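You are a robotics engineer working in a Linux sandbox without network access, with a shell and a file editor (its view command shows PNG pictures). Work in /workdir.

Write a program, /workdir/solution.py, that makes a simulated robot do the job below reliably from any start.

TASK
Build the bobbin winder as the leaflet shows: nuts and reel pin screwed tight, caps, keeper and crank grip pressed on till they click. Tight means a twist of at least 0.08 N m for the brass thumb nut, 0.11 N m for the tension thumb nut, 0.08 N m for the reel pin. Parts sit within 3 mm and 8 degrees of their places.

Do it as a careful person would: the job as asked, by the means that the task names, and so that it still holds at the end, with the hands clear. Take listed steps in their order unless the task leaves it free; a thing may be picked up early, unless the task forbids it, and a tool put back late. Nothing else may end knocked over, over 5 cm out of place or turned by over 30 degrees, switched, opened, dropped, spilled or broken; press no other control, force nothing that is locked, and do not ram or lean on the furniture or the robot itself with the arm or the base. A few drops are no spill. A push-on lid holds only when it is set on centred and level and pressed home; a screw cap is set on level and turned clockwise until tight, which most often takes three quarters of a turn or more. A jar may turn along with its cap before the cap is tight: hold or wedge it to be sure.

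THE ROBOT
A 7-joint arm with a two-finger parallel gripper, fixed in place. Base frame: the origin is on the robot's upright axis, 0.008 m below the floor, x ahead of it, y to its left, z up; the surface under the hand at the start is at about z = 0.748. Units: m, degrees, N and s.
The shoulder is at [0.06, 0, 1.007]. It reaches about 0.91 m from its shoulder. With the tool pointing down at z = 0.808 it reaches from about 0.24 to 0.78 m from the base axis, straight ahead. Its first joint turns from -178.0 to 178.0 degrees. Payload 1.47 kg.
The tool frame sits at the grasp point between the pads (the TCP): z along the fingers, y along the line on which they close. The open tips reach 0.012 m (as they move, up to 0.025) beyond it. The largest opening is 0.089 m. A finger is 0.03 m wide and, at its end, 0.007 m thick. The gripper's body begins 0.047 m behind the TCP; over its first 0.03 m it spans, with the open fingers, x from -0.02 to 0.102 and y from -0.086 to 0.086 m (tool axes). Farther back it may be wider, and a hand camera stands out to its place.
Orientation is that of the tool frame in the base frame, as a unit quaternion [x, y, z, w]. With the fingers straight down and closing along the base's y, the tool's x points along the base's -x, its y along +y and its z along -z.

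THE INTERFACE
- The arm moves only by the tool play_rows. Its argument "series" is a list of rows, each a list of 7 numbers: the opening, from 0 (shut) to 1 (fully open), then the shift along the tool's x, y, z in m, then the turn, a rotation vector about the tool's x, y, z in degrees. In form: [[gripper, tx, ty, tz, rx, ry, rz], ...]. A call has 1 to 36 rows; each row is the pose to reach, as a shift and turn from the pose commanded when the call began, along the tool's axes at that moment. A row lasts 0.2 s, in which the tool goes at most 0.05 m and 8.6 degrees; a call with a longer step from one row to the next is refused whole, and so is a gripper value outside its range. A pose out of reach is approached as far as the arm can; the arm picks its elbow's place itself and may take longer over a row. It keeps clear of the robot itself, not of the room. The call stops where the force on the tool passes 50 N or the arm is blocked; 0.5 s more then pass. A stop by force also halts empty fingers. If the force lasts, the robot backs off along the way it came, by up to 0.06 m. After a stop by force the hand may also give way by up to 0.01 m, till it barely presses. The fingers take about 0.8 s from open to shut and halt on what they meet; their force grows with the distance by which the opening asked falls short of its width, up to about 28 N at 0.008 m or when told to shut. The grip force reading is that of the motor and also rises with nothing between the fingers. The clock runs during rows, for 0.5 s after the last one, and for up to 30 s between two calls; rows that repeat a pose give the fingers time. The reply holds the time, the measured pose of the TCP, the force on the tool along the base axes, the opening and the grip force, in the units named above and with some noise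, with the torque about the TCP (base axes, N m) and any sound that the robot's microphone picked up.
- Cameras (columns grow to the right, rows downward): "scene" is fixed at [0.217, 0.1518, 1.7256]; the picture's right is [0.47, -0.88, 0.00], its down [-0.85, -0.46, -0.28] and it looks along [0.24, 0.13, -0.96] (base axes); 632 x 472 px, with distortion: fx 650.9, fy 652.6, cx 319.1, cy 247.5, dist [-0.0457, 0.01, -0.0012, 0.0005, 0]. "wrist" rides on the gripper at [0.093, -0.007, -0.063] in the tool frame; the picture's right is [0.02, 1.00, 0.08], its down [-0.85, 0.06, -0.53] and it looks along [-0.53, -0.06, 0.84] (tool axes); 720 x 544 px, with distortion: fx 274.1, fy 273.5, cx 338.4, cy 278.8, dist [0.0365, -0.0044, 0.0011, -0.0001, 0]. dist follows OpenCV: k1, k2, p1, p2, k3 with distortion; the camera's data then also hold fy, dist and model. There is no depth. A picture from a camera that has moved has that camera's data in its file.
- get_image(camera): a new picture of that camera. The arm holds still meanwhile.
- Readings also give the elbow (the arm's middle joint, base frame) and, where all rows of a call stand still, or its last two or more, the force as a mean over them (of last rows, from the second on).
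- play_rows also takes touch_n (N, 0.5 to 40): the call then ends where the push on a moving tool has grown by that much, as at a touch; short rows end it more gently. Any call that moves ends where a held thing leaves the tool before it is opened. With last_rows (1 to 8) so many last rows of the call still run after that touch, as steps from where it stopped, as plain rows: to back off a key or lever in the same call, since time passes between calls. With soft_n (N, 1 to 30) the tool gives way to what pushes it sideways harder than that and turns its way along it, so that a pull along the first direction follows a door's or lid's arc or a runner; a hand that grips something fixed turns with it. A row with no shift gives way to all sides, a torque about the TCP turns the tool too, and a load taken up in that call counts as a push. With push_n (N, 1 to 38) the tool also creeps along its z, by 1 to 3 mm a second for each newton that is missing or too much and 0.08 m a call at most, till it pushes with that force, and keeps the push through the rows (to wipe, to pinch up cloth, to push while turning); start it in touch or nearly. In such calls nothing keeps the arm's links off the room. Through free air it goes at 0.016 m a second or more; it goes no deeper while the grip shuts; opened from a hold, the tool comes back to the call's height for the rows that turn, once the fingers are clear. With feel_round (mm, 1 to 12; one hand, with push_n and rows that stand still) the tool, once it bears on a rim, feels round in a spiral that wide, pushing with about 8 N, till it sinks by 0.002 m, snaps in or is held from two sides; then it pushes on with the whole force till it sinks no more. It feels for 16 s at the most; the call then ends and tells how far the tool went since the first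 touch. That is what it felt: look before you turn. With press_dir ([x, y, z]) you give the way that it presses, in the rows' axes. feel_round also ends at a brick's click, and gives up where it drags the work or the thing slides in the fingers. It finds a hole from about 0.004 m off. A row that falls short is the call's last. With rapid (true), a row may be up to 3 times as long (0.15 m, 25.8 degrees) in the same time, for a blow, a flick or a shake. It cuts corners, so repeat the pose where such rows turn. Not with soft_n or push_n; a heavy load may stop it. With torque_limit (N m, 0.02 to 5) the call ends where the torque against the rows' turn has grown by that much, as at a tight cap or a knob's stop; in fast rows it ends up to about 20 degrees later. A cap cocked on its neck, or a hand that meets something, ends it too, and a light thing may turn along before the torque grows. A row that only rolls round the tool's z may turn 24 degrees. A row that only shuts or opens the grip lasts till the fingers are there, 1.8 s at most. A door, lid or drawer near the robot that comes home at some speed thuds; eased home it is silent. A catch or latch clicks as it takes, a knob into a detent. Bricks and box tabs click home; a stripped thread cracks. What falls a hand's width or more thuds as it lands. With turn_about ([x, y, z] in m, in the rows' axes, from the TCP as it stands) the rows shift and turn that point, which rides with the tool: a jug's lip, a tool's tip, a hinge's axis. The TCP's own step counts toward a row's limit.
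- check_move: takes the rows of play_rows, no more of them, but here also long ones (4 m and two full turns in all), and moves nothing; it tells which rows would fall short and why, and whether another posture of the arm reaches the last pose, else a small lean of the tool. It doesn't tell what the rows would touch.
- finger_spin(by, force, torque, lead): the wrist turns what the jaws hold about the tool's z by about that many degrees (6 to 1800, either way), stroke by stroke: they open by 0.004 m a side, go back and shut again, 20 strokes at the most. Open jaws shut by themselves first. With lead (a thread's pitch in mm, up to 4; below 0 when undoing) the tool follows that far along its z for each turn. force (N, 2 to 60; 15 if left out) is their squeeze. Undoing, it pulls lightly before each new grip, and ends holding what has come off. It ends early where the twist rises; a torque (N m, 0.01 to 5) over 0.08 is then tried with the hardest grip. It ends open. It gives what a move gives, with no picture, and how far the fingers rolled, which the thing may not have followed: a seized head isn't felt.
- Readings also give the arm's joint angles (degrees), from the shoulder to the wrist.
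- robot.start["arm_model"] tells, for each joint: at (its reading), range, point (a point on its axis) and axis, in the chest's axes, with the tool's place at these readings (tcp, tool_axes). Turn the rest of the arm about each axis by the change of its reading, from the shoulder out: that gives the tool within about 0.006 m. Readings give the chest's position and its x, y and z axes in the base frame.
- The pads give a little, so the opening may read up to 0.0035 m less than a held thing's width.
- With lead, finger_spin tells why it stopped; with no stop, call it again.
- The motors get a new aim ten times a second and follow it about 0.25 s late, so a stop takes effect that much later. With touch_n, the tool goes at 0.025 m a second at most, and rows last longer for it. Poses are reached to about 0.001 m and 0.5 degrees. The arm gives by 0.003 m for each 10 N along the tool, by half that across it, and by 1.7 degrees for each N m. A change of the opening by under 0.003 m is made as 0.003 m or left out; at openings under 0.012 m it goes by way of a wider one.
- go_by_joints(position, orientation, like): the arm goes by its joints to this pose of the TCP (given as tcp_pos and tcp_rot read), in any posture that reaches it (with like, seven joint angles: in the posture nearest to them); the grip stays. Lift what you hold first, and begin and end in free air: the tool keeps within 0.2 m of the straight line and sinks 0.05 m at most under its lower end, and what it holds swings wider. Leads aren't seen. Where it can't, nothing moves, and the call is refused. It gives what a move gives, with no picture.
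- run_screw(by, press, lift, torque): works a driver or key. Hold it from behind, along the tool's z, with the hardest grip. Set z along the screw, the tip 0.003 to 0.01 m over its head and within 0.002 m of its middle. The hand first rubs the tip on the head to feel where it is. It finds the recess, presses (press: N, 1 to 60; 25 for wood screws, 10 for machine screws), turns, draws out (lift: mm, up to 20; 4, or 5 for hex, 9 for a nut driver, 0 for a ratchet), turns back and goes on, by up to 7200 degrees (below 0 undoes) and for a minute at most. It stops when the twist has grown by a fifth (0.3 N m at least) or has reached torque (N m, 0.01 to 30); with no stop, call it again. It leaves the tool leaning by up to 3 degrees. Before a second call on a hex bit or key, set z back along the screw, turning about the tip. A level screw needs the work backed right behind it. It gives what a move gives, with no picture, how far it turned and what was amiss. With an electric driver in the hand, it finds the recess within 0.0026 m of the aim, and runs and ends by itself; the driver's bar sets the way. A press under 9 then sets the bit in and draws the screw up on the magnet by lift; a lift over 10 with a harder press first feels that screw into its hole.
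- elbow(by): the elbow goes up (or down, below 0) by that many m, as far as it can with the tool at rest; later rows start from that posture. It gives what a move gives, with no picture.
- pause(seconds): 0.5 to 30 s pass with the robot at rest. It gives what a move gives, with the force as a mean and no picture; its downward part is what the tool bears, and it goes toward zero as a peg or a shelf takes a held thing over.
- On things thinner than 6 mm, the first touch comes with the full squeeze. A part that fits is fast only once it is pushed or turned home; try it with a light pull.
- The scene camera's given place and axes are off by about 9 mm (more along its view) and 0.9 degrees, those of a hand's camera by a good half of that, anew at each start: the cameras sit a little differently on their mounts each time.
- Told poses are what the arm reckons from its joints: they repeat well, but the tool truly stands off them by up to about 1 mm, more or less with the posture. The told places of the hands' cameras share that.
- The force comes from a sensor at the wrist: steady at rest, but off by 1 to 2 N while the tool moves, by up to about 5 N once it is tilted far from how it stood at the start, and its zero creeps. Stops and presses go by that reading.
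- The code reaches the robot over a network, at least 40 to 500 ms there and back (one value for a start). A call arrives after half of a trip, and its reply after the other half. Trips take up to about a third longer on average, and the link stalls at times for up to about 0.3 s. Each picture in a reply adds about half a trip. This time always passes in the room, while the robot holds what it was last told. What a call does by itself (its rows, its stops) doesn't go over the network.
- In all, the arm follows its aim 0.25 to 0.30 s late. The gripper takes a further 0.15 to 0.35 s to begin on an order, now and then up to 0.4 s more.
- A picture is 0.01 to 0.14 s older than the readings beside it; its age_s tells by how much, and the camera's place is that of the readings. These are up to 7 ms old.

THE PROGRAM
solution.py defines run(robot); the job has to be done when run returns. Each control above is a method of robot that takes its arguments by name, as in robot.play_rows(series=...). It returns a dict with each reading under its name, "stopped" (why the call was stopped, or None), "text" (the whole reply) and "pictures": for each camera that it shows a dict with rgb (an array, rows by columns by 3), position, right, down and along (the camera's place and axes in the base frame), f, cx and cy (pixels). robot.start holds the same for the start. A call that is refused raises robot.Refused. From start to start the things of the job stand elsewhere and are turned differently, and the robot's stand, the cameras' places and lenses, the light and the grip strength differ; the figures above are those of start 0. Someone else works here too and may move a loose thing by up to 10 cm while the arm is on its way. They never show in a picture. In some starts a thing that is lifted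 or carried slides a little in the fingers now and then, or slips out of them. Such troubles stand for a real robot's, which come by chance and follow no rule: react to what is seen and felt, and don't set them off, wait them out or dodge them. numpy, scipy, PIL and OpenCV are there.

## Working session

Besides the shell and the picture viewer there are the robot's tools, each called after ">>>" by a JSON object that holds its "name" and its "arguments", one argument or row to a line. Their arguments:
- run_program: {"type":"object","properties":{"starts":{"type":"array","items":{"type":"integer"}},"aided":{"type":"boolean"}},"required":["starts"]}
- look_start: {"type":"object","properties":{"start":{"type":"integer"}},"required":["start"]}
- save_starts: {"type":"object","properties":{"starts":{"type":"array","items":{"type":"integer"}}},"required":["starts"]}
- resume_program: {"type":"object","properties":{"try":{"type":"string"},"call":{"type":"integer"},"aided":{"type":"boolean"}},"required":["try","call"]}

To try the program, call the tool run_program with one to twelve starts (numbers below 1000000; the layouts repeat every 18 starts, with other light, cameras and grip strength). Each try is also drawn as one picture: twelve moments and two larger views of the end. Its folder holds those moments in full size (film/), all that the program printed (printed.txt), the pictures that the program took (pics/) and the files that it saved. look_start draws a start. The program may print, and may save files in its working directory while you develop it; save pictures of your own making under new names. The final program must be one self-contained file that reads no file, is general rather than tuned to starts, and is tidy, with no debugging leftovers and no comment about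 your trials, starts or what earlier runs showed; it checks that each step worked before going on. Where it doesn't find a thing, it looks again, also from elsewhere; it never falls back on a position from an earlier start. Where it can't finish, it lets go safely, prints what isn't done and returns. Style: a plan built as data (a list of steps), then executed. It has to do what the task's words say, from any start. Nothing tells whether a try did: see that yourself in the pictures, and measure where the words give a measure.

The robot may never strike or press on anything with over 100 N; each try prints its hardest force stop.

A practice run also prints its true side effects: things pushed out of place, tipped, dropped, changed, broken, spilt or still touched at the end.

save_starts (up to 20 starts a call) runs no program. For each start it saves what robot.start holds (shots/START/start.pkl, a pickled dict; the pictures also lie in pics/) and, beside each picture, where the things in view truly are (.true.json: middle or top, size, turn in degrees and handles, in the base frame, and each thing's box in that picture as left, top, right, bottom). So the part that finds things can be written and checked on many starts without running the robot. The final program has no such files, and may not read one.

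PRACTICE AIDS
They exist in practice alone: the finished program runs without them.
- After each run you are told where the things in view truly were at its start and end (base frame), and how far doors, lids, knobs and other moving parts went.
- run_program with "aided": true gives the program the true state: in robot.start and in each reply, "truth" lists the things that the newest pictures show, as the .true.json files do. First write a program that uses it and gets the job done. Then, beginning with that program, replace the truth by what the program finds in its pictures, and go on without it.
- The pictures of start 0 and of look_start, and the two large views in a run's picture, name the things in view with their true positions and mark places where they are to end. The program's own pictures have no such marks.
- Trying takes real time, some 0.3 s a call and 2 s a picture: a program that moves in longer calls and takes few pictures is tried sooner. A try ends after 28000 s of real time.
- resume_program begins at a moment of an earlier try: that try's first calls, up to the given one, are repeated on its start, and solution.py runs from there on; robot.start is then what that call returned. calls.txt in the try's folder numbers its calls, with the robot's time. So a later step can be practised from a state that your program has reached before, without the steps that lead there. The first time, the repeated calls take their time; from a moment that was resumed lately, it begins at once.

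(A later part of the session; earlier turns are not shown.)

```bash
    half, tip, fingers = (high - low) / 2 * MM * body.scale, tip_reach(grip_width(body)), fingers_round(body)
    seats = np.array([(x * MM, 0, tip - depth) for x in (0, -5, 5, -9, 9, -12, 12)
                      for depth in (half, *MM * np.array([-2, -1, 0, 0.5, 1, 2, 3, 4, 6, 8]))])
    angles = np.array(list(itertools.product(headings, pitches)))
    R = np.array([facing(*pair) for pair in angles])
    p = body.at((low + high) / 2) - seats @ R.transpose(0, 2, 1)
    band = seats[:, None] + np.linspace(-half, half, 21)[:, None] * (body.axis @ R)[:, None, None]
    margin = np.minimum(PAD[0] - np.abs(band[..., 0]), tip - band[..., 2])
    covered = (margin > -1e-5).mean(-1) * 2 * half
    edge = lattice((-15, 0, 15), np.array([-1, 1]) * (grip_width(body) / 2 / MM + 1), [tip / MM])
    edge = np.vstack([edge, edge + np.sign(edge) * [0, SLACK / 2 + 0.007, 0]])
    corners = p[:, :, None] + (edge @ R.transpose(0, 2, 1))[:, None]
    above = (corners[..., 2] - space.ground(corners)).min(-1)
    fine = (covered > min(0.003, 0.8 * half)) & (margin.max(-1) > min(0.0025, 0.8 * half)) & (above > 0.2 * MM)
    if body.tilt == 0:
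        fine &= corners[..., 2].min(-1) > body.at(min(low - 0.1, max(low - 1, 1.2)))[2]
    costs = (3 * ramp(covered, min(2 * half, 0.010), 0) + ramp(margin.max(-1), 0.005, 0.002) + 2 * ramp(above, 1.3 * MM, 0)
             + (np.abs(seats[:, 0]) + np.abs(tip - half - seats[:, 2]) / 2) / 0.015
             + np.array([pitches[pitch] for pitch in angles[:, 1]])[:, None])
    costs = np.where(fine, costs, np.inf).reshape(len(R), 7, -1)
    turns, offsets = np.nonzero(np.isfinite(costs).any(2))
    depths = costs.argmin(2)[turns, offsets]
    p, R, costs = p[turns, offsets * costs.shape[2] + depths], R[turns], costs[turns, offsets, depths]
    if not len(p):
        return
    q, fine = space.postures(p, R)
    waiting = [(costs[k] + space.awkwardness(q[[k]], 1.0)[0], k, False) for k in np.flatnonzero(fine)]
    heapq.heapify(waiting)
    while waiting:
        _, k, checked = heapq.heappop(waiting)
        grasp = Grasp((p[k], R[k]), body.within(p[k], R[k]))
        if not checked:
            room = space.clearance(p[[k]], R[[k]], fingers)
            if room[0] > 0.5 * MM:
                heapq.heappush(waiting, (costs[k] + space.awkwardness(q[[k]], room)[0], k, True))
        elif space.allows([*between(grasp.pose, hover(grasp), 0.015), (p[k] + 0.05 * UP, R[k])], fingers, 0.5 * MM).all():
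            yield grasp


def righting_pitches(body, tilt):
    """Pitches, with their costs, at which to take a part that is to be turned to that tilt and set down."""
    swing = abs(body.tilt - tilt)
    return {pitch: abs(pitch) / 60 + max(pitch + swing - PITCHES[1], 0) / 5
            for pitch in range(PITCHES[0], 1, 5) if pitch + swing < PITCHES[1] + 14}
EOF
sed -i 's/^import itertools/import heapq\nimport itertools/' src/a_head.py
cat > src/l_job.py <<'EOF'


# A part goes on a post: its foot passes the entry height and ends at the seat (nominal mm over the plate).
Step = namedtuple("Step", "part post entry seat finish twist", defaults=("set", 0.0))
STEPS = [
    Step("spacer collar", "wheel post", 37, 0),
    Step("spacer collar", "idler post", 30.3, 0),
    Step("spacer collar", "spindle post", 16.8, 0),
    Step("spindle pulley", "spindle post", 16.8, 7.7),
    Step("hand wheel", "wheel post", 37, 7.7),
    Step("idler wheel", "idler post", 30.3, 7.7),
    Step("brass thumb nut", "wheel post", 37, 28.3, "screw", 0.08),
    Step("idler cap", "idler post", 30.3, 21.6, "press"),
    Step("crank grip", "crank pin", 33.7, 18.0, "press"),
    Step("bobbin", "spindle post", 39.7, 19.5),
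    Step("bobbin keeper", "spindle post", 39.7, 31.3, "press"),
    Step("tension disc", "tension post", 35.5, 7.7),
    Step("tension disc", "tension post", 35.5, 10.7),
    Step("tension spring", "tension post", 35.5, 13.7),
    Step("tension thumb nut", "tension post", 35.5, 26.3, "screw", 0.11),
    Step("reel pin", "reel boss", 7.7, 2.5, "screw", 0.08),
    Step("felt washer", "reel boss", 77.2, 17.5),
    Step("thread reel", "reel boss", 77.2, 21.5),
    Step("reel cap", "reel boss", 77.2, 68.8, "press"),
]
THREAD = 0.82 * MM
UPRIGHT_PITCHES = {0: 0.0, -10: 1.5, -20: 2.0, -30: 2.5, -40: 3.0, -50: 4.0, 10: 2.0, 20: 3.0}


class Job:
    """Carries out the steps."""

    def __init__(self, robot):
        self.arm = Arm(robot)
        self.bench = Bench(self.arm)
        self.hold, self.last_seen, self.crank = None, None, 0.0

    def prepare(self):
        self.bench.find_base()
        self.bench.feel_plate()
        self.arm.grip(FULL_WIDTH)
        self.bench.missing = [step.part for step in STEPS] + ["pin holder"]
        self.bench.search()

    def local(self, step, height):
        if step.post == "crank pin":
            return POSTS["wheel post"] + CRANK_THROW * level(self.crank) + height * UP
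        return POSTS[step.post] + height * UP

    def target(self, step, height=None):
        base = self.bench.base
        return Body(step.part, base.place(self.local(step, step.seat if height is None else height)), UP, base.scale)

    def travel(self, space, pose):
        """Goes to a pose, low over the table if a part is held and over everything if not."""
        self.arm.lift_elbow()
        if self.hold:
            self.arm.follow(space.route(pose, 0.0, bounds(self.hold)))
        else:
            self.arm.follow(space.route(pose, space.table + HIGH * (apart(pose[0], self.arm.tcp) > 0.03)))

    def locate(self, name):
        bench = self.bench
        for near in [self.last_seen] * (self.last_seen is not None) + [None, None]:
            if any(body.name == name for body in bench.loose) and (name not in bench.missing or near is None):
                break
            self.arm.grip(FULL_WIDTH)
            bench.search(near)
        self.last_seen = None
        bodies = [body for body in bench.loose if body.name == name]
        if not bodies:
            raise Trouble(f"the {name} was not found")
        return min(bodies, key=lambda body: body.tilt + apart(body.foot, bench.base.top))

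    def take(self, body, grasp):
        """Looks at the part once more from close by, and picks it up."""
        arm, bench = self.arm, self.bench
        arm.grip(grip_width(body) + SLACK)
        self.travel(bench.space(), hover(grasp))
        bench.lose(body)
        self.last_seen = body.middle
        views = [bench.look()]
        score, seen = slide(views, body, NUDGES)
        if score < 0.08:
            raise Trouble(f"the {body.name} is no longer where it was")
        shift = fit_body(views, seen, np.eye(3)[:2] * MM).foot - body.foot
        shift *= ramp(np.linalg.norm(shift), -0.5 * MM, 1.5 * MM)
        body, (p, R) = body.posed(body.middle + shift), grasp.pose
        arm.move(p + shift - 0.010 * R[:, 2], R, 0.005, touch_n=5)
        if arm.stopped or not arm.move(p + shift, R, 0.004, touch_n=5) and np.linalg.norm(p + shift - arm.tcp) > 1.5 * MM:
            raise Trouble(f"the fingers met something on their way to the {body.name}")
        hold = body.within(*arm.pose)
        arm.grip(0)
        if abs(arm.width - grip_width(body) + 0.5 * MM) > 2.5 * MM:
            arm.grip(grip_width(body) + SLACK)
            raise Trouble(f"the fingers did not close on the {body.name}")
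        self.hold = hold._replace(foot=hold.foot * [1, 0, 1], axis=unit(hold.axis * [1, 0, 1]))
        if body.name in HOLDERS:
            bench.pedestals.append(body.foot)
        arm.rise(arm.tcp[2] + 0.025)

    def resting_place(self, hold, tilt, near, ignored=None):
        """A pose in which to set a held part down with that tilt, and how it will then lie; None if there is none."""
        space, exact = self.bench.space(ignored), pitch_for(hold, tilt)
        pitch = np.clip(exact, *PITCHES)
        if abs(exact - pitch) > 14:
            return None
        for spot in self.bench.free_spots(near, hold.radius if tilt == 0 else hold.height / 2)[:160:4]:
            poses = []
            for heading in range(0, 360, 20):
                R = facing(heading, pitch)
                turned = hold.moved(0, R)
                poses.append((spot - np.r_[turned.middle[:2], turned.hull()[:, 2].min()], R))
            poses = list(itertools.compress(poses, space.allows(poses, fingers_round(hold), 0.005)))
            while poses:
                pose = space.pick_of(poses, fingers_round(hold))
                axis = UP if tilt == 0 else facing(heading_and_pitch(pose[1])[0], exact) @ hold.axis
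                body = hold.posed(spot + (hold.height / 2 if tilt == 0 else hold.radius) * UP, axis)
                if tilt == 0 or next(grasps(space, body, {PITCHES[0]: 0.0}), None):
                    return pose, body
                poses = [other for other in poses if other is not pose]
        return None

    def set_down(self, pose, body):
        arm, (p, R) = self.arm, pose
        self.travel(self.bench.space(), (p + 0.020 * UP, R))
        arm.move(p - 0.006 * UP, R, 0.003, touch_n=3)
        arm.grip(grip_width(body) + SLACK)
        self.hold, self.last_seen = None, body.middle
        arm.rise(arm.tcp[2] + body.height + 0.015)

    def rearrange(self, body):
        """Sets a part that can't go straight to its post down upright in the open, or at least lying handily."""
        space = self.bench.space(body)
        for tilt in (0, 90) if body.tilt > 45 else (0,):
            for grasp in itertools.islice(grasps(space, body, righting_pitches(body, tilt) or {0: 0.0}), 12):
                rest = self.resting_place(grasp.hold, tilt, body.middle, body)
                if rest:
                    self.take(body, grasp)
                    return self.set_down(*rest)
        self.bench.lose(body)
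        self.last_seen = body.middle
        raise Trouble(f"the hand can't get at the {body.name}")

    def pose_on_post(self, step, hold, heading=None):
        """The pose in which the held part is on its seat; None if the hand can't be there."""
        space, target, fingers = self.bench.space(), self.target(step), fingers_round(hold, 0.007)
        headings = self.bench.base.yaw + np.arange(0, 360, 10) if heading is None else [heading]
        poses = [(target.foot - R @ hold.foot, R) for R in (facing(way, pitch_for(hold)) for way in headings)]
        above = (step.entry - step.seat + 16) * MM * UP
        fine = space.allows(poses, fingers, 0.0) & space.allows([(p + above, R) for p, R in poses], fingers)
        costs = np.abs(np.sin(np.radians(np.subtract(headings, self.bench.base.yaw))))
        if step.finish == "screw":
            costs = -np.cumprod([np.roll(fine, k) for k in range(16)], 0).sum(0) / 8
        return space.pick_of(list(itertools.compress(poses, fine)), fingers, costs[fine], 0.0) if fine.any() else None

    def fetch(self, step):
        """Gets the step's part into the hand so that it can go on its post; gives the hand's heading there, if that matters."""
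        bench = self.bench
        for _ in range(5):
            body = self.locate(step.part)
            if body.tilt == 0:
                wheel = step.part == "hand wheel"
                swing = bench.base.yaw - bench.crank_heading(self.views_of_wheel(body), body) if wheel else None
                for grasp in itertools.islice(grasps(bench.space(body), body, UPRIGHT_PITCHES), 60 if wheel else 12):
                    heading = heading_and_pitch(grasp.pose[1])[0] + swing if wheel else None
                    if self.pose_on_post(step, grasp.hold, heading):
                        self.take(body, grasp)
                        return heading
            self.rearrange(body)
        raise Trouble(f"the {step.part} could not be stood up")

    def views_of_wheel(self, wheel):
        return self.bench.views_round(wheel.at(15), 0.12, self.bench.stands[0].heading + np.array([-70, 70]))

    def note_crank(self):
        bench = self.bench
        wheel = next(body for body in bench.assembly() if body.name == "hand wheel")
        views = self.views_of_wheel(wheel)
        bench.follow_base(views)
        for view in views:
            view.screens = bench.stands + [body for body in bench.assembly() if body.name in ("hand wheel", "brass thumb nut")]
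        wheel = next(body for body in bench.assembly() if body.name == "hand wheel")
        self.crank = wrap(bench.crank_heading(views, wheel) - bench.base.yaw)
        pin = POSTS["wheel post"] + CRANK_THROW * level(self.crank) + 17.7 * UP
        bench.built = [entry for entry in bench.built if entry[0] != "crank pin"] + [("crank pin", pin)]

    def shift_in_hand(self, view):
        """How far the held part seems to have slid along the pads."""
        body = self.hold.moved(view.tcp, view.tool)
        score, seen = slide([view], body, np.outer(np.arange(-12, 12.1, 0.5), view.tool[:, 0] * MM))
        return score, (fit_body([view], seen, [view.tool[:, 0] * MM]).foot - body.foot) @ view.tool[:, 0]

    def thread_on(self, step, heading):
        """Lowers the held part onto its post as far as it goes lightly; gives how far it then is above its seat."""
        arm, bench = self.arm, self.bench
        pose = self.pose_on_post(step, self.hold, heading)
        if not pose:
            raise Trouble(f"the hand can't bring the {step.part} to its post")
        R = facing(heading_and_pitch(pose[1])[0], pitch_for(self.hold))

        def aim(height):
            return self.target(step, height).foot - R @ self.hold.foot

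        self.travel(bench.space(), (aim(step.entry + 14), R))
        view = bench.look()
        if not bench.follow_base([view]):
            raise Trouble("the base is no longer where it was")
        arm.robot.say("inhand", self.shift_in_hand(view))
        gate = {"set": step.entry - 3.5, "press": step.entry - 3.5, "screw": step.seat + 8}[step.finish]
        for offset in lattice((0, -1.5, 1.5, -3, 3), (0,), (0,)):
            side = R @ offset * [1, 1, 0]
            arm.move(aim(step.entry + 6) + side, R, 0.006)
            arm.move(aim(step.seat - 3) + side, R, 0.003, touch_n=5)
            if not arm.holds:
                raise Trouble(f"the {step.part} slipped from the fingers")
            if arm.tcp[2] < aim(gate)[2]:
                break
        else:
            raise Trouble(f"the {step.part} did not go onto its post")
        for _ in range(4):
            if step.finish == "set" and arm.tcp[2] > aim(step.seat + 1.5)[2]:
                arm.move(aim(step.seat - 3) + side, R, 0.003, touch_n=7)
        return arm.tcp[2] - aim(step.seat)[2]

    def let_go_on_post(self, step):
        target = self.target(step)
        self.arm.grip(grip_width(target) + 0.007)
        self.hold, self.last_seen = None, target.foot
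        top = max(self.target(step, step.entry).foot[2], target.foot[2] + target.height + 0.004)
        self.arm.rise(top + tip_reach(self.arm.width) + 0.014)

    def press(self, step, clicks):
        """Presses a cap with the shut finger tips till it clicks."""
        arm, target, space = self.arm, self.target(step), self.bench.space()
        home = target.foot + (target.height + tip_reach(0)) * UP
        pose = space.pick_of([(home, facing(heading)) for heading in range(0, 360, 10)], finger_boxes(0))
        if not pose:
            raise Trouble(f"the hand can't get onto the {step.part}")
        arm.grip(0)
        self.travel(space, (home + 0.016 * UP, pose[1]))
        arm.move(home - 0.003 * UP, pose[1], 0.003, touch_n=4)
        rest = arm.force
        for _ in range(20):
            push = arm.force - rest
            if arm.clicks > clicks and push[2] > 12 or np.linalg.norm(push) > 42 or arm.tcp[2] < home[2] - 0.004:
                break
            if not arm.move(arm.tcp + 0.2 * MM * push * [1, 1, 0] - (0.004 if push[2] < 25 else 0.002) * UP, step=0.002):
                break
        arm.robot.say("pressed", (arm.tcp - home) * 1e3, arm.force)
        arm.rise(home[2] + 0.018)
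        arm.grip(grip_width(target) + SLACK)
        if arm.clicks == clicks:
            raise Trouble(f"the {step.part} did not click")

    def screw(self, step):
        """Turns a part down its thread, stroke by stroke, till it bears well over the twist asked for."""
        arm, target, space = self.arm, self.target(step), self.bench.space()
        fingers = fingers_round(target, 0.005)
        centre = target.at(BANDS[step.part][1]) + tip_reach(grip_width(target)) * UP

        def turned(pose, angles):
            return [(target.foot + turn(UP, -angle) @ (pose[0] - target.foot) - THREAD * angle / 360 * UP, turn(UP, -angle) @ pose[1])
                    for angle in angles]

        def sweep(pose):
            return 5.0 * np.cumprod(space.allows(turned(pose, np.arange(0, 181, 5)), fingers, 0.0008)).sum() - 5

        starts = [(centre, facing(heading)) for heading in range(0, 360, 5)]
        fine = space.allows(starts, fingers, 0.0012)
        runs = np.cumprod([np.roll(fine, k) for k in range(37)], 0).sum(0)
        now = heading_and_pitch(arm.tool)[0]
        reachable = [k for k in range(72) if runs[k] > 4 and wrap(5 * k - now - 80) + 80 < 5 * runs[k] + 30 > 0 and wrap(5 * k - now - 80) + 80 > -30]
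        if not reachable:
            raise Trouble(f"there is no room to turn the {step.part}")
        first = max(reachable, key=lambda k: runs[k])
        start, stroke = starts[first], 5.0 * (runs[first] - 1)
        left, total, zero, firm = sweep(arm.pose) if self.hold else 0.0, 0.0, arm.torque[2], 0
        while total < 5000:
            if left > 8:
                before = heading_and_pitch(arm.tool)[0]
                arm.play(turned(arm.pose, np.linspace(0, left, int(left / 8) + 2)[1:]), torque_limit=0.08)
                done = wrap(before - heading_and_pitch(arm.tool)[0] - 90) + 90
                left, total = left - done, total + done
                easy = 0 if arm.stopped or arm.torque[2] - zero > 0.04 else 9
                while easy < (12 if firm else 3):
                    twist = arm.torque[2] - zero
                    easy, firm = (0 if twist > 0.04 else easy + 1), firm + (twist > 1.25 * step.twist)
                    if twist > 1.75 * step.twist or firm > 15 and twist > 1.25 * step.twist:
                        arm.robot.say("tight", total, twist, firm)
                        return
                    if left < 3:
                        break
                    arm.play(turned(arm.pose, (1.5, 3)))
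                    left, total = left - 3, total + 3
            else:
                arm.grip(grip_width(target) + 0.005)
                self.hold = None
                back = wrap(heading_and_pitch(start[1])[0] - heading_and_pitch(arm.tool)[0] - 90) + 90
                arm.follow([(centre, turn(UP, -share * back) @ start[1]) for share in (0.5, 0)])
                left, zero = stroke, arm.torque[2]
                arm.grip(0)
                if abs(arm.width - grip_width(target) + 0.5 * MM) > 2.5 * MM:
                    raise Trouble(f"the {step.part} was lost while it was turned")
        raise Trouble(f"the {step.part} did not get tight")

    def height_on_post(self, step, views):
        """How far above its seat the pictures show the part; None if they don't show it on its post."""
        target, bench = self.target(step), self.bench
        for view in views:
            view.screens = bench.stands + [body for body in bench.assembly() if apart(body.foot, target.foot) < 0.08]
        rises = np.arange(-1, step.entry - step.seat + 1, 0.5)
        scores = agreement(views, target, lattice([0], [0], rises)) * np.where(rises < 1.6, 1.5, 1.0)
        self.arm.robot.say("onpost", scores.max(), rises[scores.argmax()])
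        return rises[scores.argmax()] * MM if scores.max() > 0.16 else None

    def attempt(self, step):
        clicks = self.arm.clicks
        if step.post == "crank pin":
            self.note_crank()
        left = self.thread_on(step, self.fetch(step))
        self.arm.robot.say("left", left * 1e3)
        if step.finish == "screw":
            self.screw(step)
        self.let_go_on_post(step)
        if step.finish == "press":
            self.press(step, clicks)
        self.height_on_post(step, [self.bench.look()])

    def recover(self):
        """Frees the hand after a mishap, setting down whatever it holds."""
        arm = self.arm
        if self.hold and arm.holds:
            arm.rise(arm.tcp[2] + 0.03)
            rest = self.resting_place(self.hold, 0, arm.tcp) or self.resting_place(self.hold, 90, arm.tcp)
            if rest:
                self.set_down(*rest)
        elif self.hold:
            self.hold, self.last_seen = None, arm.tcp
        arm.rise(self.bench.base.table + HIGH)

    def do(self, step):
        for _ in range(4):
            try:
                self.attempt(step)
                break
            except Trouble as trouble:
                print(f"{step.part}: {trouble}")
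                self.recover()
        else:
            raise Trouble(f"the {step.part} could not be fitted")
        self.bench.missing.remove(step.part)
        self.last_seen = None
        self.bench.built.append((step.part, self.local(step, step.seat)))
        if step.part == "idler wheel":
            self.note_crank()
EOF
cat > x_run.py <<'EOF'
def run(robot):
    robot=Spy(robot); job=Job(robot); t0=time.time(); c0=time.process_time()
    try:
        job.prepare(); print('missing',job.bench.missing,'calls',robot.n,'cpu %.0f'%(time.process_time()-c0))
        for x in job.bench.loose: robot.say('found',x.name,x.middle*1e3,'tilt %.0f'%x.tilt)
        for step in STEPS:
            robot.say('STEP',step.part); job.do(step)
        job.arm.rise(job.bench.base.table+.16); job.bench.look(); print('DONE')
    except Trouble as t: print('FAILED',t)
    finally: robot.dump(**state(job.bench)); print('real %.0f cpu %.0f'%(time.time()-t0,time.process_time()-c0))
EOF
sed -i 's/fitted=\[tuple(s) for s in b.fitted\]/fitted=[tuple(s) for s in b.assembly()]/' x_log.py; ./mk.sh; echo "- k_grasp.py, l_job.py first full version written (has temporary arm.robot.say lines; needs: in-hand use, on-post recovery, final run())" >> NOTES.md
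```

```text
(no output)
```

>>> {"name": "run_program", "arguments": {
  "starts": [12],
  "aided": true
}}

```text
start 12: the program ran to its end; ended at 805 s after 415 calls; force stops 0; side effects: none; picture: runs/017_start12/film.png
truly, at the start (base frame, m): winder base middle [0.449, 0.315, 0.77], turned -44.0 degrees; spacer collar middle [0.328, 0.327, 0.749], turned -120.0 degrees; spacer collar middle [0.311, 0.387, 0.749], turned 159.0 degrees; spacer collar middle [0.26, 0.449, 0.755], turned -155.0 degrees; hand wheel middle [0.433, 0.464, 0.758], turned -46.0 degrees; idler wheel middle [0.244, 0.301, 0.752], turned 57.0 degrees; spindle pulley middle [0.358, 0.24, 0.761], turned 145.0 degrees; bobbin middle [0.473, 0.193, 0.751], turned 149.0 degrees; tension disc middle [0.495, 0.116, 0.759], turned -47.0 degrees; tension disc middle [0.545, 0.075, 0.759], turned -49.0 degrees; tension spring middle [0.568, 0.136, 0.757], turned -24.0 degrees; felt washer middle [0.615, 0.159, 0.76], turned -49.0 degrees; thread reel middle [0.372, 0.166, 0.768], turned -79.0 degrees; brass thumb nut middle [0.174, 0.433, 0.757], turned 110.0 degrees; crank grip middle [0.526, 0.352, 0.752], turned -4.0 degrees; idler cap middle [0.413, 0.242, 0.751], turned 107.0 degrees
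truly, at the end (base frame, m): winder base middle [0.449, 0.315, 0.77], turned -44.0 degrees; spacer collar middle [0.455, 0.309, 0.762], turned -178.0 degrees; hand wheel middle [0.402, 0.361, 0.778], turned -37.0 degrees; idler wheel middle [0.436, 0.328, 0.773], turned 63.0 degrees; spindle pulley middle [0.455, 0.31, 0.781], turned 141.0 degrees; bobbin middle [0.473, 0.193, 0.751], turned 149.0 degrees; tension disc middle [0.495, 0.116, 0.759], turned -47.0 degrees; tension disc middle [0.545, 0.075, 0.759], turned -49.0 degrees; tension spring middle [0.568, 0.136, 0.757], turned -24.0 degrees; felt washer middle [0.615, 0.159, 0.76], turned -49.0 degrees; thread reel middle [0.372, 0.166, 0.768], turned -79.0 degrees; brass thumb nut middle [0.402, 0.361, 0.791], turned 18.0 degrees; crank grip middle [0.526, 0.352, 0.752], turned -4.0 degrees; idler cap middle [0.436, 0.328, 0.785], turned 123.0 degrees; bobbin keeper middle [0.647, 0.211, 0.757], turned -81.0 degrees; tension thumb nut middle [0.413, 0.135, 0.751], turned 83.0 degrees
missing [] calls 52 cpu 18
crank grip: the crank pin was not seen
crank grip: the crank pin was not seen
crank grip: the crank pin was not seen
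crank grip: the crank pin was not seen
FAILED the crank grip could not be fitted
real 963 cpu 26
```

```bash
cd /workdir && wc -l src/*.py && ls
```

```text
   51 src/a_head.py
   69 src/b_kin.py
  129 src/c_view.py
  236 src/d_shape.py
  111 src/e_base.py
   84 src/f_table.py
  264 src/g_find.py
   88 src/h_arm.py
   97 src/i_space.py
  269 src/j_bench.py
   91 src/k_grasp.py
  356 src/l_job.py
 1845 total
__pycache__
all.sh
cal.pkl
cal0.pkl
dev.py
leaf.pkl
lg.sh
mk.sh
mont.py
pics
runs
shots
solution.py
src
start0
t1.py
t10.py
t11.py
t12.py
t13.py
t14.py
t2.py
t3.py
t4.py
t5.py
t6.py
t7.py
t8.py
t9.py
tr.py
v
x0.npy
x_collect.py
x_exp1.py
x_log.py
x_run.py
```

```bash
cd /workdir && cat src/l_job.py
```

```text
# A part goes on a post: its foot passes the entry height and ends at the seat (nominal mm over the plate).
Step = namedtuple("Step", "part post entry seat finish twist", defaults=("set", 0.0))
STEPS = [
    Step("spacer collar", "wheel post", 37, 0),
    Step("spacer collar", "idler post", 30.3, 0),
    Step("spacer collar", "spindle post", 16.8, 0),
    Step("spindle pulley", "spindle post", 16.8, 7.7),
    Step("hand wheel", "wheel post", 37, 7.7),
    Step("idler wheel", "idler post", 30.3, 7.7),
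    Step("brass thumb nut", "wheel post", 37, 28.3, "screw", 0.08),
    Step("idler cap", "idler post", 30.3, 21.6, "press"),
    Step("crank grip", "crank pin", 33.7, 18.0, "press"),
    Step("bobbin", "spindle post", 39.7, 19.5),
    Step("bobbin keeper", "spindle post", 39.7, 31.3, "press"),
    Step("tension disc", "tension post", 35.5, 7.7),
    Step("tension disc", "tension post", 35.5, 10.7),
    Step("tension spring", "tension post", 35.5, 13.7),
    Step("tension thumb nut", "tension post", 35.5, 26.3, "screw", 0.11),
    Step("reel pin", "reel boss", 7.7, 2.5, "screw", 0.08),
    Step("felt washer", "reel boss", 77.2, 17.5),
    Step("thread reel", "reel boss", 77.2, 21.5),
    Step("reel cap", "reel boss", 77.2, 68.8, "press"),
]
THREAD = 0.82 * MM
UPRIGHT_PITCHES = {0: 0.0, -10: 1.5, -20: 2.0, -30: 2.5, -40: 3.0, -50: 4.0, 10: 2.0, 20: 3.0}


class Job:
    """Carries out the steps."""

    def __init__(self, robot):
        self.arm = Arm(robot)
        self.bench = Bench(self.arm)
        self.hold, self.last_seen, self.crank = None, None, 0.0

    def prepare(self):
        self.bench.find_base()
        self.bench.feel_plate()
        self.arm.grip(FULL_WIDTH)
        self.bench.missing = [step.part for step in STEPS] + ["pin holder"]
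        self.bench.search()

    def local(self, step, height):
        if step.post == "crank pin":
            return POSTS["wheel post"] + CRANK_THROW * level(self.crank) + height * UP
        return POSTS[step.post] + height * UP

    def target(self, step, height=None):
        base = self.bench.base
        return Body(step.part, base.place(self.local(step, step.seat if height is None else height)), UP, base.scale)

    def travel(self, space, pose):
        """Goes to a pose, low over the table if a part is held and over everything if not."""
        self.arm.lift_elbow()
        if self.hold:
            self.arm.follow(space.route(pose, 0.0, bounds(self.hold)))
        else:
            self.arm.follow(space.route(pose, space.table + HIGH * (apart(pose[0], self.arm.tcp) > 0.03)))

    def locate(self, name):
        bench = self.bench
        for near in [self.last_seen] * (self.last_seen is not None) + [None, None]:
            if any(body.name == name for body in bench.loose) and (name not in bench.missing or near is None):
                break
            self.arm.grip(FULL_WIDTH)
            bench.search(near)
        self.last_seen = None
        bodies = [body for body in bench.loose if body.name == name]
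        if not bodies:
            raise Trouble(f"the {name} was not found")
        return min(bodies, key=lambda body: body.tilt + apart(body.foot, bench.base.top))

    def take(self, body, grasp):
        """Looks at the part once more from close by, and picks it up."""
        arm, bench = self.arm, self.bench
        arm.grip(grip_width(body) + SLACK)
        self.travel(bench.space(), hover(grasp))
        bench.lose(body)
        self.last_seen = body.middle
        views = [bench.look()]
        score, seen = slide(views, body, NUDGES)
        if score < 0.08:
            raise Trouble(f"the {body.name} is no longer where it was")
        shift = fit_body(views, seen, np.eye(3)[:2] * MM).foot - body.foot
        shift *= ramp(np.linalg.norm(shift), -0.5 * MM, 1.5 * MM)
        body, (p, R) = body.posed(body.middle + shift), grasp.pose
        arm.move(p + shift - 0.010 * R[:, 2], R, 0.005, touch_n=5)
        if arm.stopped or not arm.move(p + shift, R, 0.004, touch_n=5) and np.linalg.norm(p + shift - arm.tcp) > 1.5 * MM:
            raise Trouble(f"the fingers met something on their way to the {body.name}")
        hold = body.within(*arm.pose)
        arm.grip(0)
        if abs(arm.width - grip_width(body) + 0.5 * MM) > 2.5 * MM:
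            arm.grip(grip_width(body) + SLACK)
            raise Trouble(f"the fingers did not close on the {body.name}")
        self.hold = hold._replace(foot=hold.foot * [1, 0, 1], axis=unit(hold.axis * [1, 0, 1]))
        if body.name in HOLDERS:
            bench.pedestals.append(body.foot)
        arm.rise(arm.tcp[2] + 0.025)

    def resting_place(self, hold, tilt, near, ignored=None):
        """A pose in which to set a held part down with that tilt, and how it will then lie; None if there is none."""
        space, exact = self.bench.space(ignored), pitch_for(hold, tilt)
        pitch = np.clip(exact, *PITCHES)
        if abs(exact - pitch) > 14:
            return None
        for spot in self.bench.free_spots(near, hold.radius if tilt == 0 else hold.height / 2)[:160:4]:
            poses = []
            for heading in range(0, 360, 20):
                R = facing(heading, pitch)
                turned = hold.moved(0, R)
                poses.append((spot - np.r_[turned.middle[:2], turned.hull()[:, 2].min()], R))
            poses = list(itertools.compress(poses, space.allows(poses, fingers_round(hold), 0.005)))
            while poses:
                pose = space.pick_of(poses, fingers_round(hold))
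                axis = UP if tilt == 0 else facing(heading_and_pitch(pose[1])[0], exact) @ hold.axis
                body = hold.posed(spot + (hold.height / 2 if tilt == 0 else hold.radius) * UP, axis)
                if tilt == 0 or next(grasps(space, body, {PITCHES[0]: 0.0}), None):
                    return pose, body
                poses = [other for other in poses if other is not pose]
        return None

    def set_down(self, pose, body):
        arm, (p, R) = self.arm, pose
        self.travel(self.bench.space(), (p + 0.020 * UP, R))
        arm.move(p - 0.006 * UP, R, 0.003, touch_n=3)
        arm.grip(grip_width(body) + SLACK)
        self.hold, self.last_seen = None, body.middle
        arm.rise(arm.tcp[2] + body.height + 0.015)

    def rearrange(self, body):
        """Sets a part that can't go straight to its post down upright in the open, or at least lying handily."""
        space = self.bench.space(body)
        for tilt in (0, 90) if body.tilt > 45 else (0,):
            for grasp in itertools.islice(grasps(space, body, righting_pitches(body, tilt) or {0: 0.0}), 12):
                rest = self.resting_place(grasp.hold, tilt, body.middle, body)
                if rest:
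                    self.take(body, grasp)
                    return self.set_down(*rest)
        self.bench.lose(body)
        self.last_seen = body.middle
        raise Trouble(f"the hand can't get at the {body.name}")

    def pose_on_post(self, step, hold, heading=None):
        """The pose in which the held part is on its seat; None if the hand can't be there."""
        space, target, fingers = self.bench.space(), self.target(step), fingers_round(hold, 0.007)
        headings = self.bench.base.yaw + np.arange(0, 360, 10) if heading is None else [heading]
        poses = [(target.foot - R @ hold.foot, R) for R in (facing(way, pitch_for(hold)) for way in headings)]
        above = (step.entry - step.seat + 16) * MM * UP
        fine = space.allows(poses, fingers, 0.0) & space.allows([(p + above, R) for p, R in poses], fingers)
        costs = np.abs(np.sin(np.radians(np.subtract(headings, self.bench.base.yaw))))
        if step.finish == "screw":
            costs = -np.cumprod([np.roll(fine, k) for k in range(16)], 0).sum(0) / 8
        return space.pick_of(list(itertools.compress(poses, fine)), fingers, costs[fine], 0.0) if fine.any() else None

    def fetch(self, step):
        """Gets the step's part into the hand so that it can go on its post; gives the hand's heading there, if that matters."""
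        bench = self.bench
        for _ in range(5):
            body = self.locate(step.part)
            if body.tilt == 0:
                wheel = step.part == "hand wheel"
                swing = bench.base.yaw - bench.crank_heading(self.views_of_wheel(body), body) if wheel else None
                for grasp in itertools.islice(grasps(bench.space(body), body, UPRIGHT_PITCHES), 60 if wheel else 12):
                    heading = heading_and_pitch(grasp.pose[1])[0] + swing if wheel else None
                    if self.pose_on_post(step, grasp.hold, heading):
                        self.take(body, grasp)
                        return heading
            self.rearrange(body)
        raise Trouble(f"the {step.part} could not be stood up")

    def views_of_wheel(self, wheel):
        return self.bench.views_round(wheel.at(15), 0.12, self.bench.stands[0].heading + np.array([-70, 70]))

    def note_crank(self):
        bench = self.bench
        wheel = next(body for body in bench.assembly() if body.name == "hand wheel")
        views = self.views_of_wheel(wheel)
        bench.follow_base(views)
        for view in views:
            view.screens = bench.stands + [body for body in bench.assembly() if body.name in ("hand wheel", "brass thumb nut")]
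        wheel = next(body for body in bench.assembly() if body.name == "hand wheel")
        self.crank = wrap(bench.crank_heading(views, wheel) - bench.base.yaw)
        pin = POSTS["wheel post"] + CRANK_THROW * level(self.crank) + 17.7 * UP
        bench.built = [entry for entry in bench.built if entry[0] != "crank pin"] + [("crank pin", pin)]

    def shift_in_hand(self, view):
        """How far the held part seems to have slid along the pads."""
        body = self.hold.moved(view.tcp, view.tool)
        score, seen = slide([view], body, np.outer(np.arange(-12, 12.1, 0.5), view.tool[:, 0] * MM))
        return score, (fit_body([view], seen, [view.tool[:, 0] * MM]).foot - body.foot) @ view.tool[:, 0]

    def thread_on(self, step, heading):
        """Lowers the held part onto its post as far as it goes lightly; gives how far it then is above its seat."""
        arm, bench = self.arm, self.bench
        pose = self.pose_on_post(step, self.hold, heading)
        if not pose:
            raise Trouble(f"the hand can't bring the {step.part} to its post")
        R = facing(heading_and_pitch(pose[1])[0], pitch_for(self.hold))

        def aim(height):
            return self.target(step, height).foot - R @ self.hold.foot

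        self.travel(bench.space(), (aim(step.entry + 14), R))
        view = bench.look()
        if not bench.follow_base([view]):
            raise Trouble("the base is no longer where it was")
        arm.robot.say("inhand", self.shift_in_hand(view))
        gate = {"set": step.entry - 3.5, "press": step.entry - 3.5, "screw": step.seat + 8}[step.finish]
        for offset in lattice((0, -1.5, 1.5, -3, 3), (0,), (0,)):
            side = R @ offset * [1, 1, 0]
            arm.move(aim(step.entry + 6) + side, R, 0.006)
            arm.move(aim(step.seat - 3) + side, R, 0.003, touch_n=5)
            if not arm.holds:
                raise Trouble(f"the {step.part} slipped from the fingers")
            if arm.tcp[2] < aim(gate)[2]:
                break
        else:
            raise Trouble(f"the {step.part} did not go onto its post")
        for _ in range(4):
            if step.finish == "set" and arm.tcp[2] > aim(step.seat + 1.5)[2]:
                arm.move(aim(step.seat - 3) + side, R, 0.003, touch_n=7)
        return arm.tcp[2] - aim(step.seat)[2]

    def let_go_on_post(self, step):
        target = self.target(step)
        self.arm.grip(grip_width(target) + 0.007)
        self.hold, self.last_seen = None, target.foot
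        top = max(self.target(step, step.entry).foot[2], target.foot[2] + target.height + 0.004)
        self.arm.rise(top + tip_reach(self.arm.width) + 0.014)

    def press(self, step, clicks):
        """Presses a cap with the shut finger tips till it clicks."""
        arm, target, space = self.arm, self.target(step), self.bench.space()
        home = target.foot + (target.height + tip_reach(0)) * UP
        pose = space.pick_of([(home, facing(heading)) for heading in range(0, 360, 10)], finger_boxes(0))
        if not pose:
            raise Trouble(f"the hand can't get onto the {step.part}")
        arm.grip(0)
        self.travel(space, (home + 0.016 * UP, pose[1]))
        arm.move(home - 0.003 * UP, pose[1], 0.003, touch_n=4)
        rest = arm.force
        for _ in range(20):
            push = arm.force - rest
            if arm.clicks > clicks and push[2] > 12 or np.linalg.norm(push) > 42 or arm.tcp[2] < home[2] - 0.004:
                break
            if not arm.move(arm.tcp + 0.2 * MM * push * [1, 1, 0] - (0.004 if push[2] < 25 else 0.002) * UP, step=0.002):
                break
        arm.robot.say("pressed", (arm.tcp - home) * 1e3, arm.force)
        arm.rise(home[2] + 0.018)
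        arm.grip(grip_width(target) + SLACK)
        if arm.clicks == clicks:
            raise Trouble(f"the {step.part} did not click")

    def screw(self, step):
        """Turns a part down its thread, stroke by stroke, till it bears well over the twist asked for."""
        arm, target, space = self.arm, self.target(step), self.bench.space()
        fingers = fingers_round(target, 0.005)
        centre = target.at(BANDS[step.part][1]) + tip_reach(grip_width(target)) * UP

        def turned(pose, angles):
            return [(target.foot + turn(UP, -angle) @ (pose[0] - target.foot) - THREAD * angle / 360 * UP, turn(UP, -angle) @ pose[1])
                    for angle in angles]

        def sweep(pose):
            return 5.0 * np.cumprod(space.allows(turned(pose, np.arange(0, 181, 5)), fingers, 0.0008)).sum() - 5

        starts = [(centre, facing(heading)) for heading in range(0, 360, 5)]
        fine = space.allows(starts, fingers, 0.0012)
        runs = np.cumprod([np.roll(fine, k) for k in range(37)], 0).sum(0)
        now = heading_and_pitch(arm.tool)[0]
        reachable = [k for k in range(72) if runs[k] > 4 and wrap(5 * k - now - 80) + 80 < 5 * runs[k] + 30 > 0 and wrap(5 * k - now - 80) + 80 > -30]
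        if not reachable:
            raise Trouble(f"there is no room to turn the {step.part}")
        first = max(reachable, key=lambda k: runs[k])
        start, stroke = starts[first], 5.0 * (runs[first] - 1)
        left, total, zero, firm = sweep(arm.pose) if self.hold else 0.0, 0.0, arm.torque[2], 0
        while total < 5000:
            if left > 8:
                before = heading_and_pitch(arm.tool)[0]
                arm.play(turned(arm.pose, np.linspace(0, left, int(left / 8) + 2)[1:]), torque_limit=0.08)
                done = wrap(before - heading_and_pitch(arm.tool)[0] - 90) + 90
                left, total = left - done, total + done
                easy = 0 if arm.stopped or arm.torque[2] - zero > 0.04 else 9
                while easy < (12 if firm else 3):
                    twist = arm.torque[2] - zero
                    easy, firm = (0 if twist > 0.04 else easy + 1), firm + (twist > 1.25 * step.twist)
                    if twist > 1.75 * step.twist or firm > 15 and twist > 1.25 * step.twist:
                        arm.robot.say("tight", total, twist, firm)
                        return
                    if left < 3:
                        break
                    arm.play(turned(arm.pose, (1.5, 3)))
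                    left, total = left - 3, total + 3
            else:
                arm.grip(grip_width(target) + 0.005)
                self.hold = None
                back = wrap(heading_and_pitch(start[1])[0] - heading_and_pitch(arm.tool)[0] - 90) + 90
                arm.follow([(centre, turn(UP, -share * back) @ start[1]) for share in (0.5, 0)])
                left, zero = stroke, arm.torque[2]
                arm.grip(0)
                if abs(arm.width - grip_width(target) + 0.5 * MM) > 2.5 * MM:
                    raise Trouble(f"the {step.part} was lost while it was turned")
        raise Trouble(f"the {step.part} did not get tight")

    def height_on_post(self, step, views):
        """How far above its seat the pictures show the part; None if they don't show it on its post."""
        target, bench = self.target(step), self.bench
        for view in views:
            view.screens = bench.stands + [body for body in bench.assembly() if apart(body.foot, target.foot) < 0.08]
        rises = np.arange(-1, step.entry - step.seat + 1, 0.5)
        scores = agreement(views, target, lattice([0], [0], rises)) * np.where(rises < 1.6, 1.5, 1.0)
        self.arm.robot.say("onpost", scores.max(), rises[scores.argmax()])
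        return rises[scores.argmax()] * MM if scores.max() > 0.16 else None

    def attempt(self, step):
        clicks = self.arm.clicks
        if step.post == "crank pin":
            self.note_crank()
        left = self.thread_on(step, self.fetch(step))
        self.arm.robot.say("left", left * 1e3)
        if step.finish == "screw":
            self.screw(step)
        self.let_go_on_post(step)
        if step.finish == "press":
            self.press(step, clicks)
        self.height_on_post(step, [self.bench.look()])

    def recover(self):
        """Frees the hand after a mishap, setting down whatever it holds."""
        arm = self.arm
        if self.hold and arm.holds:
            arm.rise(arm.tcp[2] + 0.03)
            rest = self.resting_place(self.hold, 0, arm.tcp) or self.resting_place(self.hold, 90, arm.tcp)
            if rest:
                self.set_down(*rest)
        elif self.hold:
            self.hold, self.last_seen = None, arm.tcp
        arm.rise(self.bench.base.table + HIGH)

    def do(self, step):
        for _ in range(4):
            try:
                self.attempt(step)
                break
            except Trouble as trouble:
                print(f"{step.part}: {trouble}")
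                self.recover()
        else:
            raise Trouble(f"the {step.part} could not be fitted")
        self.bench.missing.remove(step.part)
        self.last_seen = None
        self.bench.built.append((step.part, self.local(step, step.seat)))
        if step.part == "idler wheel":
            self.note_crank()
```

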